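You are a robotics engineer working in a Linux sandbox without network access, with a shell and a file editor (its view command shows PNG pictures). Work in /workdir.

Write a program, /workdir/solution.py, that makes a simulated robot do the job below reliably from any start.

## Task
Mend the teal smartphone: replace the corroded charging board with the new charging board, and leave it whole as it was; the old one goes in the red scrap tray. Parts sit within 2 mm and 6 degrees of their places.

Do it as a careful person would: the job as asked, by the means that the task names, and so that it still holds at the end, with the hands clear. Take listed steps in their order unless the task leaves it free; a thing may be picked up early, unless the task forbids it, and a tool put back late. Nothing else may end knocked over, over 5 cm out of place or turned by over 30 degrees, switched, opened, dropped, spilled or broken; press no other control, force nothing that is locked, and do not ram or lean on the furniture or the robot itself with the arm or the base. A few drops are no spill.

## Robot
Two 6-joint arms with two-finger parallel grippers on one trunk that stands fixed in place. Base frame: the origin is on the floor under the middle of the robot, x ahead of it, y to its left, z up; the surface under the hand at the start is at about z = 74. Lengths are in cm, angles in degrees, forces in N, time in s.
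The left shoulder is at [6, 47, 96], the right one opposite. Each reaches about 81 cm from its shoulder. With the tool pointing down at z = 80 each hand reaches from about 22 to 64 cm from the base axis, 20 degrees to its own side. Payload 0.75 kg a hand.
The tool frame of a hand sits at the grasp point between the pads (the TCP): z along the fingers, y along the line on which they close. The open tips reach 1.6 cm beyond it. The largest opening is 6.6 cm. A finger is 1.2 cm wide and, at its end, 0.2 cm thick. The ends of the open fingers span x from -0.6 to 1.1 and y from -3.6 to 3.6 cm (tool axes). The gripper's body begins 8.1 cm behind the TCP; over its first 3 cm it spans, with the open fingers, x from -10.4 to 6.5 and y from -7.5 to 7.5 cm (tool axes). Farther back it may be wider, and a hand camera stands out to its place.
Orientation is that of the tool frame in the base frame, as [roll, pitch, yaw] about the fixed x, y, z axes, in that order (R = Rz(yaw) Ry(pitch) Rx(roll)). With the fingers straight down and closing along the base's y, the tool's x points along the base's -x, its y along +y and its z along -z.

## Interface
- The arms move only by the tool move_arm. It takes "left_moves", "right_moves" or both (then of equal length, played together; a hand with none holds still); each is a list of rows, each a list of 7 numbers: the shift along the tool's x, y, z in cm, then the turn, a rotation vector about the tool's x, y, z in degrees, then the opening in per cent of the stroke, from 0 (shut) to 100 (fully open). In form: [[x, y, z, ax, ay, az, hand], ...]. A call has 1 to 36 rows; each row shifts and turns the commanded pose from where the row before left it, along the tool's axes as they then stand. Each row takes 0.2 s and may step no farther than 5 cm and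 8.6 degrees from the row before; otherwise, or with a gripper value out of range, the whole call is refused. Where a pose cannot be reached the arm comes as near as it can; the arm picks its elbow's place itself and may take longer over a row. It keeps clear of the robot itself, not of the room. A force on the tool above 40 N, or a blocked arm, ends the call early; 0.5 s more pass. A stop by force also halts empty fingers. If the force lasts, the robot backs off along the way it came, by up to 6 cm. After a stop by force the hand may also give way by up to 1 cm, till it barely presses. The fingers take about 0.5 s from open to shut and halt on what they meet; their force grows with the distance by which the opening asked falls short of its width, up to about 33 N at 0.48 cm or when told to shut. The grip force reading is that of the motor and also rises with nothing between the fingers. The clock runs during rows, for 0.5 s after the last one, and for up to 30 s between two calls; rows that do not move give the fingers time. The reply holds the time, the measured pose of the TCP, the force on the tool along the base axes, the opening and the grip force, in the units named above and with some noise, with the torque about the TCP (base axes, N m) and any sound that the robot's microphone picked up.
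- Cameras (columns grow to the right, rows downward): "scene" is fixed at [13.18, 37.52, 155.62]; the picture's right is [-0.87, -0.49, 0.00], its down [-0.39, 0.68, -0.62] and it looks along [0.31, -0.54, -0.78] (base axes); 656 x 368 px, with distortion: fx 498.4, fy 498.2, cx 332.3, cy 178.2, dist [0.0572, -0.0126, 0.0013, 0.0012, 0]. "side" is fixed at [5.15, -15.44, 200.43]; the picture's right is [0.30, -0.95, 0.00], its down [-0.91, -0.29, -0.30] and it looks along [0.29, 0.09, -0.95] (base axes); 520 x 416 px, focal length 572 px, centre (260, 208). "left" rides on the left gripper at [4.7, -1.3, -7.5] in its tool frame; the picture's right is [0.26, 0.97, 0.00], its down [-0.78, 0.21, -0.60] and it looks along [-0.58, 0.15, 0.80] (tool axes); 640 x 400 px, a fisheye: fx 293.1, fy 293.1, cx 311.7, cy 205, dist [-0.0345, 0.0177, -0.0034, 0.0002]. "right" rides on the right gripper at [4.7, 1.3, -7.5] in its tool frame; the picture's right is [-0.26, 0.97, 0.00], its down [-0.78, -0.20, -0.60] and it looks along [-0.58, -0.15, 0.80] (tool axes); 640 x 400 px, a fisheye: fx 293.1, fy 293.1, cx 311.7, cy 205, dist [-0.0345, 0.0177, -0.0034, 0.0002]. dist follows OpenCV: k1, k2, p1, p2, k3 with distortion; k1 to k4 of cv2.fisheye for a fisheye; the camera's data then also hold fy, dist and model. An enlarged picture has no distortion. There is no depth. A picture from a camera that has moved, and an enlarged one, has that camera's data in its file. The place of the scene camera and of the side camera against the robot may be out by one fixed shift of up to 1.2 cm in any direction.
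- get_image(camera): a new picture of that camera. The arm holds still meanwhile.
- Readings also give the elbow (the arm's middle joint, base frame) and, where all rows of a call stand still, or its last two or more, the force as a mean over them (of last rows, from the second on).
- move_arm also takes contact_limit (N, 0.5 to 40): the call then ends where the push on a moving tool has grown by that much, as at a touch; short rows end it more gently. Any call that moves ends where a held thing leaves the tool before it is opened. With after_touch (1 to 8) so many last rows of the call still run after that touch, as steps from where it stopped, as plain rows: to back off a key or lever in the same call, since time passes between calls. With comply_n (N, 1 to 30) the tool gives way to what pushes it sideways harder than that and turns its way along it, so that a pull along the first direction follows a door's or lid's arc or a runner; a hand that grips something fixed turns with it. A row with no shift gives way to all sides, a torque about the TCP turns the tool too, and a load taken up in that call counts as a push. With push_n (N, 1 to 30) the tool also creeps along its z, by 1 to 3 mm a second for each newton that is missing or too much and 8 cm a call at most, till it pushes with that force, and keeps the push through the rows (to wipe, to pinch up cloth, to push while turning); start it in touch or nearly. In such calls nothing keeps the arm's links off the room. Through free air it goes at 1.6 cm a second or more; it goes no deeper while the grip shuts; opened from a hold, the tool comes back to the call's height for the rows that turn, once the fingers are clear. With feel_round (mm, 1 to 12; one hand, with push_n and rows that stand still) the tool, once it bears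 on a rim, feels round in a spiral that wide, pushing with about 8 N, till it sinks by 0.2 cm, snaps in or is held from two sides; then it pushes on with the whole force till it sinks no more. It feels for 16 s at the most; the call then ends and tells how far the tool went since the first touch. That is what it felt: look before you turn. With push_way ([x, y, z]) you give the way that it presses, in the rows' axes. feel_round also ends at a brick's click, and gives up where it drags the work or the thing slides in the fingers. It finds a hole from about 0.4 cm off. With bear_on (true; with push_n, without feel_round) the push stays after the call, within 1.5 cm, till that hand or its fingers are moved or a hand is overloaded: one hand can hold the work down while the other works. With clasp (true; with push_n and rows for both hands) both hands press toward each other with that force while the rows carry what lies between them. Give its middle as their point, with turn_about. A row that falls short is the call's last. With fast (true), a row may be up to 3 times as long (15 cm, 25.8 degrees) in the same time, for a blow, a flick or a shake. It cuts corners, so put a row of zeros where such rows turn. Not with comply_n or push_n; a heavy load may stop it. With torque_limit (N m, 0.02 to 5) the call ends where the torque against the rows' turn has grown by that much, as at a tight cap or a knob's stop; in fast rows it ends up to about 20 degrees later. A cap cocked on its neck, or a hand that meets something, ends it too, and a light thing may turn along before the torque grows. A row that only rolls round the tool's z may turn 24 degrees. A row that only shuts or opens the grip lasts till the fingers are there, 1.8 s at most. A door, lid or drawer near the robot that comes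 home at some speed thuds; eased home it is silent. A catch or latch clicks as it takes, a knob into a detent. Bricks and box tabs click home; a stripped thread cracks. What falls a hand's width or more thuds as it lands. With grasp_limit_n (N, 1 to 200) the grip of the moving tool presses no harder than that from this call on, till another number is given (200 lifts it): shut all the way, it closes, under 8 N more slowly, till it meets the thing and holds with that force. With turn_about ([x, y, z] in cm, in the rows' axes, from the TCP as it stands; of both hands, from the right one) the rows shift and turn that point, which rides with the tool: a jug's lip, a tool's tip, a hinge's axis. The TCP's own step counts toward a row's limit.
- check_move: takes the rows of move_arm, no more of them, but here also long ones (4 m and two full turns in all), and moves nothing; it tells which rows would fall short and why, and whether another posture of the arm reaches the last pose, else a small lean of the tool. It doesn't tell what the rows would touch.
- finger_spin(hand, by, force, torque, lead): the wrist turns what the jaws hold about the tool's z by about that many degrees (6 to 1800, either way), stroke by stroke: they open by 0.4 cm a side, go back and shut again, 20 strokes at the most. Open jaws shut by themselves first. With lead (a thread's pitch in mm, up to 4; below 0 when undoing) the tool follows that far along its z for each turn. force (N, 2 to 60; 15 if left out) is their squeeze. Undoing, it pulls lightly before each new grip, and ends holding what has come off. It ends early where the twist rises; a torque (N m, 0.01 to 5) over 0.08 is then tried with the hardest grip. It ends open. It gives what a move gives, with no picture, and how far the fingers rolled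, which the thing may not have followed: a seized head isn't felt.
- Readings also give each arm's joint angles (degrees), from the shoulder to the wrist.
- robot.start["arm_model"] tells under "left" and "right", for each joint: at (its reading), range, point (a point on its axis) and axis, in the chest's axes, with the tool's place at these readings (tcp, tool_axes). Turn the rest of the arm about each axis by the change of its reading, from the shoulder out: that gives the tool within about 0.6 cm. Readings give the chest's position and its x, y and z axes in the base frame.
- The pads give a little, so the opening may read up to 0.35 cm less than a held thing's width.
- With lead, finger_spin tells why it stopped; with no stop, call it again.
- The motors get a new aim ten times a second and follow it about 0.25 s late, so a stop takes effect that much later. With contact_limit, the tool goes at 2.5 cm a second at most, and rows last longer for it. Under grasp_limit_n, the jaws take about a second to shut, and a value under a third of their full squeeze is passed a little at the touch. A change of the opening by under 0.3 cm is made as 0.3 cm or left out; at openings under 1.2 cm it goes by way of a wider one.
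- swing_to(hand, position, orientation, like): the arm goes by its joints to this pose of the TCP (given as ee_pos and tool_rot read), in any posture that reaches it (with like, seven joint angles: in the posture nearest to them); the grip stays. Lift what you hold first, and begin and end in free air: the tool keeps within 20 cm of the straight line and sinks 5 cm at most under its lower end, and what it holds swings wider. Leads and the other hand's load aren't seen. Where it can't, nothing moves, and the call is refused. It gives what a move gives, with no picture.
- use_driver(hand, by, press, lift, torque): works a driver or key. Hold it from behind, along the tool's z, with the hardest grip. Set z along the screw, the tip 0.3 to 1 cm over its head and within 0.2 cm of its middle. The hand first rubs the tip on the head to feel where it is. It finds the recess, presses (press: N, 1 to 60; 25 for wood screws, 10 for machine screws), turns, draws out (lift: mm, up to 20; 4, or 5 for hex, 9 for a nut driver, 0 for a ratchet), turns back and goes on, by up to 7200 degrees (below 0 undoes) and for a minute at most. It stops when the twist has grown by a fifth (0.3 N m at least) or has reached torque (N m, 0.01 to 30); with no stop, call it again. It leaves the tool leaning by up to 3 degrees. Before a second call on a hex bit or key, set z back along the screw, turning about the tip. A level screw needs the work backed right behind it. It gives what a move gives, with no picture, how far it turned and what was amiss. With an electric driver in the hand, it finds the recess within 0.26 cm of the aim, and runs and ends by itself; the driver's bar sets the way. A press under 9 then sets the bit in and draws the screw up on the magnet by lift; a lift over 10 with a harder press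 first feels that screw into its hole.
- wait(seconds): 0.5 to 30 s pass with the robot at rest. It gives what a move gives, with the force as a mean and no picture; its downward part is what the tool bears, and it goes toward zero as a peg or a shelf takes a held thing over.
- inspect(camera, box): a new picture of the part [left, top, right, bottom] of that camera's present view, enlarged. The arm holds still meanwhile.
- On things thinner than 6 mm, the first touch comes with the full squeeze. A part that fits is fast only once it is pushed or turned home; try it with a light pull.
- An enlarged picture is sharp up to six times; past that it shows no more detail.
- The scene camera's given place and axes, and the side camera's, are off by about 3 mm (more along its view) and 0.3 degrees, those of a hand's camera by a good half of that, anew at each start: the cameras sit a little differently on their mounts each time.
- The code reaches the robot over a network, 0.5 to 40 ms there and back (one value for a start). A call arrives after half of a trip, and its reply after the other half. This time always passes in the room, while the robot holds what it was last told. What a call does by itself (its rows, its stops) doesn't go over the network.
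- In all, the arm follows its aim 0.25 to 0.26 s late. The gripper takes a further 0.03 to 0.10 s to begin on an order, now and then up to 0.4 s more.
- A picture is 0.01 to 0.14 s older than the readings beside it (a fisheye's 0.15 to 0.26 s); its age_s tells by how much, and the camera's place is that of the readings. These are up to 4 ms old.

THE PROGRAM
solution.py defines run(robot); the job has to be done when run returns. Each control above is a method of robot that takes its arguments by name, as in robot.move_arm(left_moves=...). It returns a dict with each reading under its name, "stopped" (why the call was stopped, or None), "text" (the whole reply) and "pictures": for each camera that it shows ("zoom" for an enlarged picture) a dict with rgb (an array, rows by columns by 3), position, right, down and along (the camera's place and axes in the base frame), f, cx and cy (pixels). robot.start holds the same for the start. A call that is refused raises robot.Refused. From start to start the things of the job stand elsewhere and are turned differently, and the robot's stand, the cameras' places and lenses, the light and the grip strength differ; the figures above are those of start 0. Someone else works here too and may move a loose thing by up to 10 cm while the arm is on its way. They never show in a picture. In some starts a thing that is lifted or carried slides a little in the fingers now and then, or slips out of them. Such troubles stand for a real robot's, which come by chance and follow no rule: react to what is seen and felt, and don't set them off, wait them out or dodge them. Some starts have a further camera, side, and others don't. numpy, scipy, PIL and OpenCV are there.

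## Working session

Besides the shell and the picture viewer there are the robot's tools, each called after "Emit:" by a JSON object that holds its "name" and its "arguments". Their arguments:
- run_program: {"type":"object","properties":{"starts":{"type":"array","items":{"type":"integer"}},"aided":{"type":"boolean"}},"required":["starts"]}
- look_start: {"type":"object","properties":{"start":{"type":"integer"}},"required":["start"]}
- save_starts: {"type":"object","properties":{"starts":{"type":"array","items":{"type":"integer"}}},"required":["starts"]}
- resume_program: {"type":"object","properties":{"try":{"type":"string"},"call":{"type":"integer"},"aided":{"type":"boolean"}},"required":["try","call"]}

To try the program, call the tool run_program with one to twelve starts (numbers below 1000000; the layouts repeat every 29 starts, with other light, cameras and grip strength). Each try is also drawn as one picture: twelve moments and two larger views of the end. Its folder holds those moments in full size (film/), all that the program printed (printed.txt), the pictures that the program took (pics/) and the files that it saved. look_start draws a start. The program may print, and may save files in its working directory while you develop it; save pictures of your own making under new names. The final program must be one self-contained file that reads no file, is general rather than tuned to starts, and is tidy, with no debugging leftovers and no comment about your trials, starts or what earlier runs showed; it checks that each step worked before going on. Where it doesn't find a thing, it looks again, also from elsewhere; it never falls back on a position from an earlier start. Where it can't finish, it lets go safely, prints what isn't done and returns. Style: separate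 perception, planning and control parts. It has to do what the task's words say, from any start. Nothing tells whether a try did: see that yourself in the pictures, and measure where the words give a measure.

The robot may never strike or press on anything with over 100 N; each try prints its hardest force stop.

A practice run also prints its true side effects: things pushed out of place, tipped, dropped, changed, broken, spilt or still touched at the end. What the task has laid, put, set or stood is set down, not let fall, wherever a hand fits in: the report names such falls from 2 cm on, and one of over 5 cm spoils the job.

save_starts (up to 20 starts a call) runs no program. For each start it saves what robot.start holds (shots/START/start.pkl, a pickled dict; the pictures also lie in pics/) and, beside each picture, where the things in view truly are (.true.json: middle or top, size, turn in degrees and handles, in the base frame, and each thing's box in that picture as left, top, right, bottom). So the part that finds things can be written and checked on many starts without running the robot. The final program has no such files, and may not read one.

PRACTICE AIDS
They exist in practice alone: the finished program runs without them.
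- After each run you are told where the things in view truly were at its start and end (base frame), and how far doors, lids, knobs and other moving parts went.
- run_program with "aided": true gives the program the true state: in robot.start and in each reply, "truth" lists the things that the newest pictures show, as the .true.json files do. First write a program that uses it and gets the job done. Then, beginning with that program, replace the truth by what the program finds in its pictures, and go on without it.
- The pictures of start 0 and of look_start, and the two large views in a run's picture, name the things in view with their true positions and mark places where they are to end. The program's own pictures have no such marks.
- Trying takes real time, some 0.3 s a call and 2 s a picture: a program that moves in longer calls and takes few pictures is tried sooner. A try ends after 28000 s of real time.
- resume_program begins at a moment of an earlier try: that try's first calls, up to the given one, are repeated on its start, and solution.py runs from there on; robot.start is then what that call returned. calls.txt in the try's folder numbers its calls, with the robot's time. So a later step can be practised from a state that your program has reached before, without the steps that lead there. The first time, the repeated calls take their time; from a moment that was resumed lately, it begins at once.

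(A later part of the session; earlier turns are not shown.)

```bash
cd /workdir; cat src/g_arm.py src/h_hand.py src/i_bench.py
```

```text
class Arm:
    """One soft arm.  Its joints stick within a band about their aim, so each aim is led by that band."""

    BAND, WIDENING = np.array([0.17, 1.19, 0.3, 0.08, 0.24, 0.12]), np.array([0, 0.012, -0.011, 0, 0, 0])
    SAG, SAGGING = np.array([0, -0.6, 0, 0, 0, 0]), np.array([0, -0.025, 0, 0, 0, 0])
    TOLERANCE = np.array([0.03, 0.03, 0.08, 0.8, 0.8, 0.5])
    RELUCTANCE = np.array([3.0, 2.0, 1.5, 0.4, 0.5, 0.3])

    def __init__(self, robot, side):
        self.robot, self.side, self.chain = robot, side, Chain(robot.start, side)
        self.opening, self.offset, self.snaps = 100.0, np.zeros(6), 0
        self.note(robot.start)
        self.aim = self.tool.copy()

    def note(self, reply):
        """Take over the readings of a reply."""
        side = self.side
        rotation = Rotation.from_euler("xyz", reply[side + "_tool_rot"], degrees=True).as_matrix()
        self.tool = pose(reply[side + "_ee_pos"], rotation)
        self.joints = self.chain.solve(self.tool, np.array(reply[side + "_joint angles"])[Chain.LIVE])
        self.gap, self.force = reply[side + "_finger_gap"], np.array(reply[side + "_force"])
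        self.stopped = reply.get("stopped")
        self.snaps += any(line.startswith("heard") and ("snap" in line or "click" in line)
                          for line in reply.get("text", "").split("\n"))

    def send(self, aims, rest=0, **options):
        """Run through these joint aims, one row for each."""
        rows = []
        for joints in aims:
            target = self.chain.forward(joints)[0]
            step = step_of(inverse(self.aim) @ target)
            for left in range(int(max(np.linalg.norm(step[:3]) / 4.5, np.linalg.norm(step[3:]) / 8) + 1), 0, -1):
                step = (step_of(inverse(self.aim) @ target) / left).round(2)
                self.aim = self.aim @ nudge(step)
                rows.append([*map(float, step), self.opening])
        rows += [[0.0] * 6 + [self.opening]] * rest
        for first in range(0, len(rows), 36):
            reply = self.robot.move_arm(**{self.side + "_moves": rows[first:first + 36]}, **options)
            self.note(reply)
            if self.stopped:
                self.aim = self.tool.copy()
                return
            if "out of reach" in reply["text"]:
                self.stopped = "the pose is out of its reach"
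                self.aim = self.chain.forward(self.joints + self.lead(self.joints, np.sign(aims[-1] - self.joints)))[0]
                return

    def lead(self, joints, way):
        """How far the aims must lie beyond the joints to move them a given way; that grows with the arm's reach."""
        reach = np.linalg.norm((apply(self.chain.forward(joints)[0], self.chain.wrist) - self.chain.shoulder)[:2])
        return self.offset + self.SAG + self.SAGGING * (reach - 44) + (self.BAND + self.WIDENING * (reach - 44)) * way

    def follow(self, path, rest=0, learn=0.5, **options):
        """Move through a list of joint positions."""
        ways = np.tanh(np.diff([self.joints, *path], axis=0) / 0.06)
        self.send([joints + self.lead(joints, way) for joints, way in zip(path, ways)], rest, **options)
        if not self.stopped:
            self.offset = np.clip(self.offset + learn * np.clip(path[-1] - self.joints, -0.8, 0.8), -1.5, 1.5)

    def line(self, goal, pace):
        """Joint positions along the straight way to a tool pose."""
        joints, end = self.joints, self.chain.posture(goal)
        count = int(max(np.linalg.norm(miss(goal, self.tool)[:3]) / pace, np.abs(end - joints)[3:].max() / 7.5) + 1)
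        path = []
        for share in np.arange(1, count + 1) / count:
            between = self.chain.forward(self.joints + share * (end - self.joints))[0]
            between[:3, 3] = self.tool[:3, 3] + share * (goal[:3, 3] - self.tool[:3, 3])
            joints = self.chain.solve(between, joints)
            path.append(joints)
        return path

    def stand_aside(self):
        """Go to a pose high on the arm's own side, out of the way of the other arm and of the cameras."""
        self.opening = 100.0
        self.follow(self.line(pose(self.chain.shoulder * [1, 0.8, 1] + [30, 0, 0], attitude()), 4.0), rest=2)

    def near(self, goal, point):
        """Joints close to the present ones that put a point of the tool where it is at the goal pose."""
        joints = self.joints.copy()
        for _ in range(3):
            tool, jacobian = self.chain.forward(joints)
            jacobian[:3] += np.radians(np.cross(jacobian[3:].T, tool[:3, :3] @ point)).T
            error = miss(goal @ pose(point), tool @ pose(point))
            joints += np.linalg.lstsq(np.r_[jacobian / self.TOLERANCE[:, None], np.diag(self.RELUCTANCE)],
                                      np.r_[error / self.TOLERANCE, self.RELUCTANCE * (self.joints - joints)],
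                                      rcond=None)[0]
        return joints


TIP = pose([0.4, 0, 1.59])
STROKE = 6.6
OPEN_FINGERS = [(FINGERS[sign], pose([0, sign * STROKE / 2, 0])) for sign in (-1, 1)]
SINK, BEAR = np.array([0, 1, 0, 0, 0, 0]), np.array([0, 1, 0.35, 0, 0, 0])


def attitude(yaw=0.0, lean=0.0):
    """Fingers down and closing across the given heading, with their tips leaning toward it."""
    return turn([0, 0, yaw]) @ turn([0, -lean, 0]) @ np.diag([-1.0, 1.0, -1.0])


def raised(place, height):
    return pose([0, 0, height]) @ place


class Hand:
    """An arm with its fingers and its camera.  It is steered by the pose of its finger tips in the holder's frame."""

    def __init__(self, arm, holder):
        self.robot, self.side, self.arm = arm.robot, arm.side, arm
        self.lens = View(arm.robot.start["pictures"][arm.side])
        self.nominal = inverse(self.arm.chain.tool) @ self.lens.pose
        self.mount, self.base = self.nominal.copy(), inverse(holder)
        self.shift, self.skew = np.zeros(3), np.eye(3)
        self.oriented, self.clarity, self.squeeze = False, 0.55, 200

    @property
    def tip(self):
        read = self.base @ self.arm.tool @ TIP
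        return pose(read[:3, 3] + self.shift, self.skew @ read[:3, :3])

    @property
    def camera(self):
        return self.tip @ inverse(TIP) @ self.mount

    @property
    def lowest(self):
        """The height of the lower corner of the finger tips."""
        return self.tip[2, 3] - 0.5 * abs(self.tip[2, 0])

    def fingers(self):
        return [(FINGERS[sign], self.tip @ inverse(TIP) @ pose([0, sign * self.arm.gap / 2, 0])) for sign in (-1, 1)]

    def tool_for(self, tip):
        return inverse(self.base) @ pose(tip[:3, 3] - self.shift, self.skew.T @ tip[:3, :3]) @ inverse(TIP)

    def correct(self, motion):
        """Take into account that the fixed things appear moved by this much."""
        true, tip = inverse(motion) @ self.tip, self.tip
        self.shift = self.shift + true[:3, 3] - tip[:3, 3]
        self.skew = turn(turn_of(true[:3, :3] @ tip[:3, :3].T @ self.skew))

    def distance(self, point):
        """How far a point is from the shoulder, on the level."""
        return np.linalg.norm((point - apply(self.base, self.arm.chain.shoulder))[:2])

    def stretch(self, tip):
        """How far the arm has to reach for a pose; infinite if it would meet the trunk or a joint's end."""
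        chain, tool = self.arm.chain, self.tool_for(tip)
        stretch = chain.stretch(tool)
        if stretch > 60 or chain.room(tool) < 0:
            return stretch if stretch > 60 else np.inf
        joints = chain.posture(tool)
        return stretch if ((joints > chain.range[:, 0] + 4) & (joints < chain.range[:, 1] - 4)).all() else np.inf

    def look(self, points=None, least=110):
        """A picture, enlarged so that it holds these points if any are given."""
        if points is None:
            view = View(self.robot.get_image(camera=self.side)["pictures"][self.side])
        else:
            view = enlarge(self.robot, self.side, self.lens, apply(inverse(self.camera), points), least)
        self.arm.tool = rigid(view.pose @ inverse(self.nominal))
        view.pose = self.camera
        return view

    def calibrate(self):
        """Find how the camera sits on the hand from a picture of the open fingers, if that is the clearest so far."""
        view = self.look(np.concatenate([apply(place, body.corners[:4]) for body, place in self.fingers()]), 280)
        result = fit(view, self.fingers(), [], [], self.tip, [0.4, 0.4, 0.4, 0.2, 0.2, 0.2], reach=0.6)
        log("calibrate", result.support, step_of(inverse(self.tip) @ result.motion @ self.tip)[:3])  # DEV
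        if result.support > self.clarity:
            self.mount, self.clarity = inverse(result.motion @ self.tip @ inverse(TIP)) @ self.camera, result.support

    def check(self):
        if self.arm.stopped:
            raise Trouble(f"the {self.side} arm stopped: {self.arm.stopped}")

    def grip(self, opening, squeeze=200):
        self.arm.opening = float(np.clip(100 * opening / STROKE, 0, 100))
        self.arm.send([], rest=2, **({} if squeeze == self.squeeze else {"grasp_limit_n": squeeze}))
        self.squeeze = squeeze

    def go(self, tip, pace=3.0, **options):
        self.arm.follow(self.arm.line(self.tool_for(tip), pace), **options)
        self.check()

    def rise(self, height, pace=1.0, **options):
        self.go(raised(self.tip, height), pace, **{"learn": 0.0, **options})

    def travel(self, tip, floor):
        """Go to a pose in free air, no lower than the floor on the way, and come to rest for a picture."""
        far = np.linalg.norm((tip - self.tip)[:2, 3]) > 1.5
        if far and self.tip[2, 3] < floor - 0.4:
            self.rise(floor - self.tip[2, 3])
        if far and tip[2, 3] < floor - 0.3:
            self.go(raised(tip, floor - tip[2, 3]))
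            self.go(tip, pace=1.0, rest=1)
        else:
            self.go(tip, rest=2)

    def step(self, tip, point=(0, 0, 0), **options):
        """One small move that puts a point, given in the frame of the tips, where it is at this pose."""
        joints = self.arm.near(self.tool_for(tip), apply(TIP, point))
        self.arm.follow([(joints + self.arm.joints) / 2, joints], **options)
        self.check()

    def touch(self):
        """Sink till something bears the hand.  Only the shoulder is moved, so the tips do not slide once in touch."""
        for _ in range(5):
            joints = self.arm.joints
            self.arm.follow([joints + angle * SINK for angle in (0.33, 0.66, 1.0)], learn=0.0)
            self.check()
            if (self.arm.joints - joints) @ SINK < 0.4:
                return
        raise Trouble(f"the {self.side} hand feels nothing under it")

    def ease(self):
        """Take the weight off what the hand rests on, so that the fingers can slide on it."""
        arm, level = self.arm, self.tip[2, 3]
        for share in (0.4, 0.0):
            arm.send([arm.joints + arm.lead(arm.joints, -share * SINK)], rest=1)
            self.check()
            if self.tip[2, 3] < level + 0.1:
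                return
            self.touch()

    def relax(self):
        """Let no joint pull, so that the hand stays where it is when it lets go."""
        arm = self.arm
        arm.offset[0] = 0.0
        arm.send([arm.joints + arm.lead(arm.joints, 0.0)])
        self.check()

    def bear(self, force):
        """Push ever harder on what the hand rests on, till it snaps or the force is reached."""
        arm, snaps = self.arm, self.arm.snaps
        start = arm.joints + arm.lead(arm.joints, SINK)
        for angle in np.arange(1.5, 6.0, 0.6):
            arm.send([start + angle * BEAR], rest=2)
            log("bear", angle, self)  # DEV
            if arm.stopped or arm.snaps > snaps or arm.force[2] > force:
                break

    def settle(self, tip, points, across, upright, tries=4):
        """Step toward a pose till the readings put these points within the given distances of their goals."""
        for _ in range(tries):
            self.step(tip, np.mean(points, 0), rest=1)
            errors = apply(self.tip, points) - apply(tip, points)
            if np.linalg.norm(errors[:, :2], axis=1).max() < across and abs(errors[:, 2].mean()) < upright:
                break


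# ----------------------------------------------------------------------------- what lies on the bench

class Thing:
    """A body with its pose in the holder's frame, or with the hand that holds it."""

    def __init__(self, name, body, place=None, two_sided=False):
        self.name, self.body, self.place, self.two_sided = name, body, place, two_sided
        self.hand, self.in_hand, self.seated, self.lost = None, None, place is not None, False

    @property
    def pose(self):
        return self.hand.tip @ self.in_hand if self.hand else self.place

    @property
    def middle(self):
        return apply(self.pose, self.body.middle)

    @property
    def wide(self):
        """Whether its size in a picture tells how far away it is."""
        return self.body.high[1] - self.body.low[1] > 3

    def corners(self, margin=0.0):
        low, high = self.body.low - [margin, margin, 0], self.body.high + [margin, margin, 0]
        return np.stack(np.meshgrid(*zip(low, high)), -1).reshape(-1, 3)

    def base(self):
        return self.corners()[::2]

    def move(self, motion):
        if self.hand:
            self.in_hand = rigid(inverse(self.hand.tip) @ motion @ self.pose)
        else:
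            self.place = rigid(motion @ self.place)


class Grip:
    """Where the finger tips take a part, with their heading and the part's width there."""

    def __init__(self, point, yaw, width):
        self.point, self.yaw, self.width, self.misses = np.array(point, float), yaw, width, 0

    def hold(self, lean):
        """The pose of the finger tips on the part."""
        slant = np.sin(np.radians(lean))
        return pose(self.point + turn([0, 0, self.yaw]) @ [0.4 * slant, 0, 0.5 * abs(slant)], attitude(self.yaw, lean))

    def cover(self, play):
        """Points that the fingers cover when they are open by this much more than the width."""
        return apply(self.hold(0), [(x, sign * (self.width / 2 + y), 0) for x in (-0.6, 0, 0.6) for sign in (-1, 1)
                                    for y in np.linspace(0.1, play / 2 + 0.3, 4)])


class Part(Thing):
    """A part of the phone; its body is drawn where it sits in the phone.

    Only the first of its grips suits the phone, where the fingers may open by play; the others free it from a corner.
    Outside the phone the finger tips go down to the level of its sole, and then up again by step.
    It is let go hover above its seat, and then pushed home at the points listed in presses.
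    """

    def __init__(self, name, body, height, grips, play, hover, presses=(), sole=None, step=0.0, squeeze=200, **options):
        super().__init__(name, body, **{"place": np.eye(4), **options})
        self.grips = [Grip((x, y, height), wrap(yaw + half), width) for half in (0, 180) for x, y, yaw, width in grips]
        self.grip, self.lean, self.play, self.hover, self.presses = self.grips[0], 0, play, hover, presses
        self.sole, self.step, self.squeeze = body.low[2] if sole is None else sole, step, squeeze

    @property
    def hold(self):
        return self.grip.hold(self.lean)

    @property
    def over_holder(self):
        return bool((np.abs(self.middle[:2]) < HOLDER.high[:2] + 1).all())


class Bench:
    """The things of the job, and how pictures tell where they are."""

    def __init__(self):
        on_board = dict(height=0.5, grips=[(-5.2, -2.02, 0, 0.73), (-5.15, -2.02, 90, 1.27)], play=0.77, hover=0.3, sole=0.45)
        self.old = Part("corroded board", OLD_BOARD, **on_board)
        self.new = Part("new board", NEW_BOARD, **on_board, place=None)
        self.stack = [
            Part("link cable", CABLE, 0.5, [(2.65, -0.8, 0, 1.4), (-4.55, -0.8, 0, 1.4)],
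                 0.8, 0.25, [(-1, -0.8, 0.38)], two_sided=True),
            Part("battery", BATTERY, 0.66, [(-0.9, 0, 0, 4.4), (-2.7, 0, 0, 4.4), (0.9, 0, 0, 4.4), (-0.9, 0, 90, 5.6)],
                 0.8, 0.3),
            Part("loudspeaker", SPEAKER, 0.78, [(-5, 1.55, 0, 1.5), (-5, 1.55, 90, 1.4)],
                 0.6, 0.2, step=0.3, two_sided=True),
            Part("connector guard", GUARD, 0.88, [(-5, -0.55, -90, 1.7), (-5, -0.55, 0, 2.0)],
                 0.6, 0.2, [(-5, -0.55, 1.2)], two_sided=True),
            Part("charging coil", COIL, 0.78, [(-0.8, 0, 0, 5.0), (-0.8, 0, 90, 4.0)],
                 0.8, 0.5, squeeze=12, two_sided=True),
            Part("back cover", COVER, 0.75, [(-1.5, 0, 0, 5.8), (-4, 0, 0, 5.8), (3, 0, 0, 5.8)],
                 0.8, 0.4, [(0, 0, 1.38)])]
        self.holder, self.frame = Thing("holder", HOLDER, np.eye(4)), Thing("frame", FRAME, np.eye(4))
        self.tray, self.pad = Thing("scrap tray", TRAY, two_sided=True), Thing("pad", PAD)
        self.holder.seated = False
        self.things = [self.holder, self.frame, self.old, self.new, *self.stack, self.tray, self.pad]

    def phone(self):
        return [thing for thing in self.things if thing.seated]

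    def known(self):
        return [thing for thing in self.things if thing.pose is not None and not thing.lost]

    def held_by(self, hand):
        return next((thing for thing in self.things if thing.hand is hand), None)

    def surroundings(self, hand, movers=()):
        """The other things as two lists of (body, pose): those whose outline is sure, and the rest."""
        rest = [thing for thing in self.known() if thing not in movers]
        loose = [thing for thing in rest if isinstance(thing, Part) and not thing.seated and (thing.hand or thing.over_holder)]
        return ([(thing.body, thing.pose) for thing in rest if thing not in loose],
                [(thing.body, thing.pose) for thing in loose] + (hand.fingers() if hand else []))

    def match(self, hand, view, movers, pivot, spread, reach, twist):
        return fit(view, [(thing.body, thing.pose) for thing in movers], *self.surroundings(hand, movers),
                   pivot, spread, reach, twist)

    def anchor(self, hand, view, reach):
        """Correct the hand's pose by where a view shows the holder, and the phone's by its play in the holder."""
        pivot = pose([*np.clip(hand.tip[:2, 3], -5, 5), 0.3])
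        for reach in (reach, 2.5 * reach):
            result = self.match(hand, view, [self.holder, *self.phone()], pivot,
                                [reach, reach, reach, 3, 3, 3], reach, 3 * min(reach, 2))
            if result.support > 0.45 and result.count > 70:
                break
        else:
            return False
        hand.correct(result.motion)
        view.pose = hand.camera
        result = self.match(hand, view, [self.holder], pivot, [0.05, 0.05, 0.05, 0.5, 0.5, 0.5], 0.15, 0)
        if result.support > 0.6 and result.count > 150:
            hand.correct(result.motion)
            view.pose = hand.camera
        result = self.match(hand, view, self.phone(), self.frame.place, [0.05, 0.05, 0.001, 0.01, 0.01, 0.3], 0.15, 0)
        if result.support > 0.55 and result.count > 80:
            for thing in self.phone():
                thing.move(result.motion)
        return True

    def measure(self, hand, view, thing, reach, twist, rise, tilt, close_up=False):
        """Correct a thing's pose by a view.  It may be off by reach and twist, and up or down by rise and tilt."""
        pivot = thing.pose @ pose(thing.body.middle)

        def match(rise, tilt):
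            return self.match(hand, view, [thing], pivot, [reach, reach, rise, tilt, tilt, max(twist, 1)], reach, twist)

        result = match(rise, tilt) if thing.wide else match(rise if close_up else 0.005, min(tilt, 0.3))
        if result.support < 0.7 and not thing.seated:
            looser = match(max(rise, 0.3), max(tilt, 3.0))
            result = looser if looser.support > result.support + 0.12 else result
        found = result.support > 0.5 and result.count >= 16
        if found:
            thing.move(result.motion)
        return found

    def resembles(self, hand, view, thing):
        return likeness(view, thing.body, thing.pose, *self.surroundings(hand, [thing]))

    def ground(self, points, thing):
        """The height of whatever, other than this thing, lies at these points."""
        eye = np.array([0, 0, 2000.0])
        rays = points * [1, 1, 0] - eye
        rays /= np.linalg.norm(rays, axis=1, keepdims=True)
        scene = [(other.body, pose(-eye) @ other.pose) for other in self.known() if other is not thing and not other.hand]
        return np.maximum(eye[2] + cast(scene, rays)[0] * rays[:, 2], BENCH)

    def at_rest(self, thing, place):
        """The pose in which a thing comes to rest on the others if it is let down from a pose."""
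        body = thing.body
        x, y = (np.linspace(body.low[k], body.high[k], 9) - body.middle[k] for k in (0, 1))
        grid = np.stack([*np.meshgrid(x, y), np.zeros((9, 9))], -1).reshape(-1, 3)
        centre = pose(apply(place, body.middle) * [1, 1, 0], yaw=yaw_of(place))
        slopes = np.array(list(itertools.product(np.linspace(-0.6, 0.6, 25), repeat=2)))
        levels = (self.ground(apply(centre, grid), thing) - slopes @ grid[:, :2].T).max(1)
        best = (levels + 0.05 * np.abs(slopes).sum(1)).argmin()
        pitch, roll = np.degrees(np.arctan(slopes[best]))
        return centre @ pose([0, 0, levels[best]], turn([roll, -pitch, 0])) @ pose(-np.r_[body.middle[:2], body.low[2]])

    def guesses(self, view, thing, middle, radius):
        """Poses at which a view may show a thing lying on the bench or on something else."""
        body = thing.body
        places = likely_places(view, body, BENCH - body.low[2], middle, radius)
        if thing is self.tray:
            return places
        for support, level, colour in ((self.holder, 0.0, ORANGE), (self.holder, 0.7, DARK), (self.tray, -1.0, RED)):
            if support in self.known() and np.abs(support.middle[:2] - middle).max() < radius + 5:
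                places += likely_places(view, body, level - body.low[2], support.middle, 9, count=3, ground=colour)
        for index, place in enumerate(places):
            for _ in range(2):
                centre = apply(place, body.middle)
                sight = centre - view.pose[:3, 3]
                place = pose(sight * (apply(self.at_rest(thing, place), body.middle) - centre)[2] / sight[2]) @ place
            places[index] = self.at_rest(thing, place)
        if thing is self.new:
            places += likely_places(view, body, PEDESTAL, middle, radius)
        if thing.place is not None and thing.over_holder:
            places += [self.frame.place, self.at_rest(thing, thing.place)]
        return places

    def rate(self, hand, view, thing, place, slack=1.0):
        """How well a view shows a thing near a pose, and at what pose.  It may lie higher or tilted by the slack."""
        others, vague = self.surroundings(hand, [thing])
        reach = float(np.clip(0.15 * np.linalg.norm((thing.body.high - thing.body.low)[:2]), 0.5, 2))
        spread = [reach, reach, 0.3 * slack, 2 * slack, 2 * slack, 6]
        result = fit(view, [(thing.body, place)], others, vague, place @ pose(thing.body.middle), spread, reach, 6)
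        heading = 0.0 if thing.place is None else yaw_of(thing.place)
        options = sorted([result.motion @ place, half_turned(thing.body, result.motion @ place)],
                         key=lambda option: abs(wrap(yaw_of(option) - heading)))
        return best_of((likeness(view, thing.body, option, others, vague) * min(1.0, result.support / 0.65), option)
                       for option in (options[:1] if thing.two_sided else options))

    def identify(self, hand, view, thing, guesses):
        """The ratings and poses that come of some guesses, the best first."""
        rated = [self.rate(hand, view, thing, place, 0.7 if thing.wide else 0.1) for place in guesses]
        return sorted(rated, key=lambda entry: -entry[0])
```

```bash
cd /workdir; cat src/j_plan.py src/l_repair.py src/z_run.py
```

```text
# ----------------------------------------------------------------------------- planning

REACH = 57.0
LEANS = (0, 5, -5, 10, -10, 15, -15, 20, -20, 25, -25, 30, -30)


def easiest_lean(hand, tips):
    """The least lean with which a hand reaches all the poses tips(lean), and by how much it then overreaches."""
    best = 0, np.inf
    for lean in LEANS:
        if best[1] <= (0.3 if abs(lean) <= 20 else 2.0):
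            break
        excess = max((hand.stretch(tip) for tip in tips(lean)), default=0) - REACH
        if excess < best[1] - 0.3:
            best = lean, excess
    return best


def lean_for(hand, grip, places):
    return easiest_lean(hand, lambda lean: [place @ grip.hold(lean) for place in places])


def opening_for(bench, part, grip):
    """By how much more than its width the fingers may open round a part, and how much that hampers the grip."""
    if part.seated:
        return part.play, 0.0
    for play, cost in ((part.play if part.over_holder else 1.4, 0.0), (0.8, 1.0), (0.5, 4.0)):
        points = apply(part.place, grip.cover(min(play, STROKE - grip.width)))
        excess = (bench.ground(points, part) - points[:, 2]).max()
        if excess < 0.05:
            return play, cost
    return 0.5, 12.0 + 10 * excess


def grip_plan(bench, part, hands, takers, goals):
    """The hand, grip, lean and play with which a part is best taken, so that one of the takers brings it to the goals."""
    best = 40.0, None
    for grip in part.grips[:1] if part.seated else part.grips:
        play, hindrance = opening_for(bench, part, grip)
        for hand, direct in itertools.product(hands, (True, False)):
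            cost = hindrance + 5 * grip.misses * (not part.seated) + 3 * (hand is not hands[0]) + 6 * (not direct)
            if cost < best[0] and (not direct or grip is part.grips[0] and hand in takers):
                lean, excess = lean_for(hand, grip, [part.place, *goals] if direct else [part.place])
                cost += abs(lean) / 20 + 2 * max(excess, 0) + 6 * max(excess - 1.5, 0)
                if cost < best[0]:
                    best = cost, (hand, grip, lean, play)
    if best[1] is None:
        raise Trouble(f"the {part.name} lies out of reach")
    return best[1]


def vantage(hand, point, height, rotation=attitude()):
    """A pose in reach from which the camera looks down on a point, or on the bench as near to it as can be."""
    tip = pose([*point[:2], height], rotation)
    chain = hand.arm.chain
    for _ in range(40):
        tip[:3, 3] += hand.base[:3, 0] * max(0.0, 0.5 - chain.room(hand.tool_for(tip)))
        if chain.stretch(hand.tool_for(tip)) < REACH:
            break
        toward = (apply(hand.base, chain.shoulder) - tip[:3, 3]) * [1, 1, 0]
        tip[:3, 3] += toward / np.linalg.norm(toward)
    return tip


def side_views(hand, point):
    """Poses from which to look at a point from different sides: the present side first, then the easiest."""
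    def station(yaw):
        return vantage(hand, point - turn([0, 0, yaw]) @ [2.5, 0, 0], 3.2, attitude(yaw))

    def effort(yaw):
        return hand.stretch(station(yaw)) + 10 * np.linalg.norm((station(yaw)[:3, 3] - point)[:2])

    present = 90 * round(wrap(yaw_of(hand.tip) + 180) / 90)
    easiest = min((-90, 90), key=effort)
    yaws = (present, 0, -present) if present else (0, easiest, -easiest)
    return [station(yaw) for yaw in yaws if effort(yaw) < np.inf]


def lookouts(hands, space, near, height, lean):
    """Hands with poses from which to look over the bench, round a point first, and the middle of what each adds."""
    points = np.array(list(itertools.product(np.arange(-34, 22, 2.0), np.arange(-34, 35, 2.0), [BENCH])))
    points = points[space.inset(points[:, :2]) > -2]
    distance = np.linalg.norm(points[:, :2] - near[:2], axis=1)
    weights = np.exp(-distance ** 2 / 18) + 0.2 * (distance < 12) + 0.004
    stations = []
    for hand, x, y, yaw in itertools.product(hands, range(-30, 13, 3), range(-28, 29, 4), (0, 90, -90)):
        tip, chain = pose([x, y, height], attitude(yaw, lean)), hand.arm.chain
        if chain.stretch(hand.tool_for(tip)) < REACH and chain.room(hand.tool_for(tip)) > 0.5 and space.inset(tip[:2, 3]) > 3:
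            local = apply(inverse(tip @ inverse(TIP) @ hand.mount), points)
            seen = hand.lens.holds(hand.lens.project(local), 30) & in_sight(hand.mount, OPEN_FINGERS, apply(hand.mount, local))
            quality = seen * np.clip((32 - np.linalg.norm(local, axis=1)) / 14, 0, 1)
            stations.append((hand, tip, quality, (1.0 if hand is hands[0] else 0.4) * (0.8 if yaw else 1.0)))
    for _ in range(12):
        ranked = sorted(stations, key=lambda station: -station[3] * weights @ station[2])
        hand, tip, quality, _ = next((station for station in ranked if station[0].stretch(station[1]) < np.inf), [None] * 4)
        if hand:
            yield hand, tip, np.average(points[:, :2], 0, weights * quality + 1e-12)
            weights = weights * (1 - 0.9 * quality)


def grid_over(outline):
    """Points on the bench top that fill a rectangle."""
    along, across = (share.reshape(-1, 1) for share in np.meshgrid(*[np.linspace(0, 1, 12)] * 2))
    points = outline[0] + along * (outline[1] - outline[0]) + across * (outline[3] - outline[0])
    return np.c_[points, np.full(len(points), BENCH)]


def sidelong(hand, part, tip, outline, space):
    """A pose near a given one from which the camera sees most of a rectangle on the bench, past the held part."""
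    points, best = grid_over(outline), (-np.inf, tip)
    for back in (-4, -2, 0, 2, 4):
        for side in (-8, -5, 0, 5, 8):
            option = pose(turn([0, 0, yaw_of(tip) + 180]) @ [back, side, 0]) @ tip
            motion = option @ inverse(hand.tip)
            camera = motion @ hand.camera
            scene = [(body, motion @ place) for body, place in [(part.body, part.pose), *hand.fingers()]]
            seen = in_sight(camera, scene, points) & hand.lens.holds(hand.lens.project(apply(inverse(camera), points)))
            score = seen.mean() - 0.01 * np.hypot(back, side)
            if score > best[0] and hand.stretch(option) < REACH + 1 and space.inset(option[:2, 3]) > min(5, space.inset(tip[:2, 3])):
                best = score, option
    return best[1]


def footprint(part, place, margin):
    """The outline, on the bench, of a part with the fingers opened on it."""
    points = np.r_[part.corners(), part.grip.cover(1.0), part.grips[0].cover(1.0)]
    (x0, y0), (x1, y1) = points.min(0)[:2] - margin, points.max(0)[:2] + margin
    return apply(place, [(x0, y0, 0), (x1, y0, 0), (x1, y1, 0), (x0, y1, 0)])[:, :2]


def on_bench(part, spot, yaw, level=BENCH):
    return pose([*spot, level], yaw=yaw) @ pose(-np.r_[part.body.middle[:2], part.body.low[2]])


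class FreeSpace:
    """A map of the bench top that was seen to be bare, with the places set aside for parts."""

    RADIUS, CELL = 36.0, 0.25

    def __init__(self):
        self.line = np.arange(-int(self.RADIUS / self.CELL), int(self.RADIUS / self.CELL) + 1) * self.CELL
        self.bare = np.zeros((len(self.line),) * 2, bool)
        self.blocked = np.zeros(self.bare.shape, np.uint8)
        self.spots, self.border = {}, np.zeros((1, 3))

    def add(self, view):
        self.bare |= bare_bench(view, np.zeros(2), self.RADIUS, self.CELL)
        self.border = ConvexHull(np.r_[self.line[np.argwhere(self.bare)[:, ::-1]], HOLDER.corners[:, :2]]).equations

    def inset(self, points):
        """How far points are, at least, from the edge of the bench."""
        return -(points @ self.border[:, :2].T + self.border[:, 2]).max(-1)

    def block(self, points):
        """Note that something lies on these points."""
        for point in points:
            cv2.circle(self.blocked, np.rint(point[:2] / self.CELL + len(self.line) // 2).astype(int).tolist(), 4, 1, -1)

    def paint(self, mask, outline, origin, value):
        cv2.fillConvexPoly(mask, cv2.convexHull(np.rint(outline / self.CELL + origin).astype(np.int32)), value)

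    def without(self, part, things):
        """The cells that a part may cover."""
        free = cv2.erode(self.bare.astype(np.uint8) & ~self.blocked, np.ones((3, 3)), borderValue=0)
        outlines = [footprint(other, place, 0.3) for other, place in self.spots.items() if other is not part]
        outlines += [apply(thing.pose, thing.corners(1.0))[:, :2] for thing in things
                     if thing is not part and not thing.hand]
        for outline in outlines:
            self.paint(free, outline, len(free) // 2, 0)
        return free

    def find(self, part, things, reachers, near, margin):
        """A pose on the bare bench for a part, close to a point and in reach of each (hand, hold)."""
        taken, options = 1.0 - self.without(part, things).astype(np.float32), []
        spots = np.stack(np.meshgrid(self.line, self.line), -1)
        remoteness = np.linalg.norm(spots - near[:2], axis=2) + 1.5 * np.maximum(6 - self.inset(spots), 0)
        for heading in (0, 90, -90):
            yaw = heading - part.grips[0].yaw
            place, stamp = on_bench(part, (0, 0), yaw), np.zeros((81, 81), np.uint8)
            self.paint(stamp, footprint(part, place, margin), 40, 1)
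            cost = remoteness + abs(heading) / 15
            cost[cv2.filter2D(taken, -1, stamp.astype(np.float32), borderType=cv2.BORDER_REPLICATE) > 0.5] = np.inf
            for hand, hold in reachers:
                chain, tool = hand.arm.chain, hand.tool_for(place @ hold)
                offset = hand.base[:3, :3] @ (apply(tool, chain.wrist) - chain.shoulder)
                stretch = np.hypot(np.linalg.norm(spots + offset[:2], axis=2), offset[2])
                room = chain.room(tool) + spots @ hand.base[:2, 0]
                cost += 4 * np.maximum(stretch - (REACH - 2), 0) + np.maximum(2 - room, 0)
                cost[(stretch > REACH + 1) | (stretch < 28) | (room < 0.2)] = np.inf
            while cost.min() < np.inf:
                spot = spots.reshape(-1, 2)[cost.argmin()]
                place = on_bench(part, spot, yaw)
                if all(hand.stretch(place @ hold) < np.inf for hand, hold in reachers):
                    options.append((cost.min(), place))
                    break
                cost[np.linalg.norm(spots - spot, axis=2) < 2] = np.inf
        return min(options, key=lambda option: option[0])[1] if options else None


def tray_plan(tray, part, hands):
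    """The hand, the place in the tray and the lean of the fingers with which a part is best laid there."""
    grip = part.grips[0]
    fingers = [(x, y, -2.6) for x in (-1.3, 1.3) for y in np.array([-1, 1]) * (grip.width / 2 + 2.0)]
    options = []
    for x, y, yaw in itertools.product(np.arange(-4, 4.1), np.arange(-2, 2.1), range(-90, 91, 30)):
        place = on_bench(part, apply(tray.place, [x, y, 0])[:2], yaw, BENCH + 0.4)
        for lean in range(0, 41, 10):
            tip = place @ grip.hold(lean)
            outline = apply(inverse(tray.place), np.r_[apply(place, part.base()), apply(tip, fingers)])
            if (np.abs(outline[:, :2]) < TRAY.high[:2] - 0.9).all():
                for hand in hands:
                    excess = max(hand.arm.chain.stretch(hand.tool_for(raised(tip, 2))) - REACH, 0)
                    cost = 0.5 * np.hypot(x, y) + abs(yaw) / 60 + (lean / 10) ** 2 + 5 * excess + 8 * (hand is not hands[0])
                    options.append((cost, hand, place, lean))
    for _, hand, place, lean in sorted(options, key=lambda option: option[0]):
        if hand.stretch(place @ grip.hold(lean)) < REACH + 2:
            return hand, place, lean
    raise Trouble("the scrap tray is out of reach")


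TRIES = 5


class Repair(Handling):
    """The steps of the job.  Each goes on from the state that it finds, so it can be tried again."""

    failures = 0

    def steps(self):
        bench = self.bench
        return ([("look over the bench", self.survey, ())]
                + [(f"take out the {part.name}", self.take_out, (part,)) for part in bench.stack[::-1]]
                + [("put the corroded board in the scrap tray", self.scrap, (bench.old,))]
                + [(f"fit the {part.name}", self.install, (part,)) for part in [bench.new, *bench.stack]])

    def survey(self):
        bench = self.bench
        for arm in self.arms:
            arm.stand_aside()
        holder, views = find_holder({name: self.robot.get_image(camera=name)["pictures"][name]
                                     for name in self.robot.start["pictures"]})
        self.hands = sorted((Hand(arm, holder) for arm in self.arms), key=lambda hand: hand.distance(np.zeros(3)))
        main = self.active = self.hands[0]
        close_views = self.orient(main)
        if not close_views:
            raise Trouble(f"the {main.side} hand's camera does not find the holder")
        for view in close_views + views:
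            self.space.add(view)
        for thing, lift in ((bench.tray, 0.0), (bench.new, PEDESTAL)):
            score, place = best_of(entry for view in close_views + views for entry in
                                   bench.identify(main, view, thing, likely_places(view, thing.body, lift, np.zeros(2), 26)))
            log("survey", thing.name, score, place)  # DEV
            thing.place = place if score > 0.35 else None
            if score < 0.55:
                self.search(thing, thing.middle if score > 0.35 else np.zeros(2))
        bench.pad.place = bench.new.place.copy()
        self.hands.sort(key=lambda hand: hand.distance(np.zeros(3)) + 0.15 * hand.distance(bench.new.middle))
        self.reserve_spots()

    def reserve_spots(self):
        bench, main, grip = self.bench, self.hands[0], self.bench.new.grips[0]
        if lean_for(main, grip, [bench.new.place])[1] > 1.5 or tray_plan(bench.tray, bench.old, self.hands)[0] is not main:
            self.reserve(bench.new, [(hand, grip.hold(15)) for hand in self.hands])
        for part in sorted(bench.stack, key=lambda part: -np.prod((part.body.high - part.body.low)[:2])):
            self.reserve(part, [(main, part.grip.hold(lean_for(main, part.grip, [part.place])[0]))])

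    def reserve(self, part, reachers):
        """Set a place on the bench aside for a part, if there is one that the (hand, hold) pairs reach."""
        self.space.spots.pop(part, None)
        for margin in (0.5, 0.1):
            place = self.space.find(part, self.bench.known(), reachers, np.array([-10.0, 0.0]), margin)
            if place is not None:
                self.space.spots[part] = place
                log("spot", part.name, apply(place, part.body.middle), yaw_of(place), len(reachers))  # DEV
                return place
        return None

    def spot_for(self, part, reachers):
        """A place on the bench for a part, if need be one set aside for another part or seen to be taken before."""
        for relent in (lambda: None, self.space.spots.clear, lambda: self.space.blocked.fill(0)):
            relent()
            if self.reserve(part, reachers) is not None:
                return self.space.spots[part]
        raise Trouble(f"there is no room on the bench for the {part.name}")

    def park(self, part, others=()):
        """Set a held part down on the bare bench, where its own hand and the other (hand, hold) pairs reach it."""
        hand, reachers = part.hand, [(part.hand, part.hold), *others]
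        place = self.space.spots.get(part)
        for attempt in range(6):
            if attempt or place is None or any(one.stretch(place @ hold) > REACH + 1 for one, hold in reachers):
                place = self.spot_for(part, reachers)
            if self.spot_is_clear(hand, part, place):
                if self.set_down(part, place):
                    return
                self.space.block(grid_over(footprint(part, place, 0)))
        raise Trouble(f"no bare place is to be found for the {part.name}")

    def find(self, part):
        """Make sure where a part is that was lost, or that could not be taken from the holder."""
        if part.lost:
            self.search(part, part.middle)
        elif part.hand or not part.grip.misses:
            return
        if part.over_holder and not (part.seated and part.presses):
            hand = min(self.hands, key=lambda hand: hand.distance(part.middle) + 3 * (hand is not self.active))
            self.use(hand)
            self.locate(hand, part)
            part.seated = part.seated and np.abs(self.seat_errors(part)).max() < 0.15

    def bring(self, part, takers, goals):
        """Get a part into one of the hands that can take it to these poses, if need be by way of the bench."""
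        grip = part.grips[0]
        for _ in range(3):
            if not part.hand:
                self.pick(part, *grip_plan(self.bench, part, self.hands, takers, goals))
            if part.hand in takers and part.grip is grip and all(part.hand.stretch(goal @ part.hold) < REACH + 2 for goal in goals):
                return
            hand = min(takers, key=lambda hand: lean_for(hand, grip, goals)[1] + (hand is not self.hands[0]))
            self.park(part, [(hand, grip.hold(max(15, lean_for(hand, grip, goals)[0])))])
        raise Trouble(f"neither hand can bring the {part.name} to its place")

    def take_out(self, part):
        self.find(part)
        if not part.hand and part.over_holder:
            self.pick(part, *grip_plan(self.bench, part, self.hands, self.hands, []))
        if part.hand:
            self.park(part)

    def scrap(self, part):
        bench, tray = self.bench, self.bench.tray
        if tray.lost:
            self.search(tray, tray.middle)
        self.find(part)
        if not part.hand and (np.abs(apply(inverse(tray.place) @ part.place, part.base())[:, :2]) < TRAY.high[:2]).all():
            return
        hand, place, lean = tray_plan(tray, part, self.hands)
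        if bench.new in self.space.spots:
            self.space.spots[part] = self.space.spots[bench.new]
        self.bring(part, [hand], [])
        self.space.spots.pop(part, None)
        tip = self.tip_for(part, place, lean - part.lean)
        tip[2, 3] = self.cruise(part)
        hand.travel(tip, tip[2, 3])
        view = hand.look(apply(tray.place, tray.corners(1.0)))
        if not bench.measure(hand, view, tray, 1.5, 8, 0.3, 1.0) or bench.resembles(hand, view, tray) < 0.3:
            tray.lost = True
            raise Trouble("the scrap tray is not where it was")
        tray.place = pose([*tray.place[:2, 3], 0], yaw=yaw_of(tray.place))
        _, place, lean = tray_plan(tray, part, [hand])
        if not self.set_down(part, place, lean - part.lean):
            raise Trouble("the corroded board does not come down on the tray's floor")

    def install(self, part):
        self.find(part)
        self.bring(part, self.hands, [self.bench.frame.place])
        self.space.spots.pop(part, None)
        hand, snaps = part.hand, part.hand.arm.snaps
        self.seat(part)
        if not self.is_seated(hand, part, 0.095 + 0.02 * self.failures):
            raise Trouble(f"the {part.name} did not drop into its seat")
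        for point in part.presses:
            if hand.arm.snaps == snaps:
                self.press(hand, part, point)
        if part.presses and hand.arm.snaps == snaps:
            part.seated = False
            raise Trouble(f"the {part.name} did not snap home")

    # ---- when a step goes wrong

    def attempt(self, step, *arguments):
        for self.failures in range(TRIES):
            try:
                if self.failures:
                    self.recover()
                return step(*arguments)
            except Trouble as trouble:
                log("TROUBLE", trouble)  # DEV
                if self.failures == TRIES - 1:
                    raise

    def recover(self):
        """Bring the working hand to a safe height, and note whether it has lost what it held."""
        hand = self.active
        if hand is None:
            return
        part = self.bench.held_by(hand)
        if part and not self.grips(hand, part):
            part.place, part.hand, part.lost = part.pose, None, True
            part = None
        hand.arm.stopped, hand.arm.offset = None, np.zeros(6)
        if not part and hand.arm.gap > 0.3 and hand.arm.opening == 0:
            hand.grip(hand.arm.gap + 0.8)
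        hand.rise(max(0.0, self.cruise(part) - hand.tip[2, 3]), pace=0.4)

    def finish(self):
        """Set down what is still held, and take the hands clear."""
        if self.active is None:
            return
        for action in (self.recover, self.unload, lambda: self.retire(self.active)):
            try:
                action()
            except (Trouble, self.robot.Refused) as trouble:
                print(f"While letting go: {trouble}.")

    def unload(self):
        """Park a held part, or else lower it where it was taken from till it rests there."""
        hand = self.active
        part = self.bench.held_by(hand)
        if part is None:
            return
        try:
            self.park(part)
        except Trouble:
            self.recover()
            if part.hand:
                hand.travel(raised(self.tip_for(part, part.place), 0.8), self.cruise(part))
                hand.touch()
                self.let_go(hand, part, part.play)


def run(robot):
    repair = Repair(robot)
    steps = repair.steps()
    try:
        while steps:
            _, step, arguments = steps[0]
            repair.attempt(step, *arguments)
            steps.pop(0)
    except (Trouble, robot.Refused) as trouble:
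        print(f"Stopped: {trouble}.")
        print("Not done: " + "; ".join(name for name, _, _ in steps) + ".")
    else:
        print("The new charging board is in, the phone is closed, and the old board lies in the scrap tray.")
    repair.finish()
```

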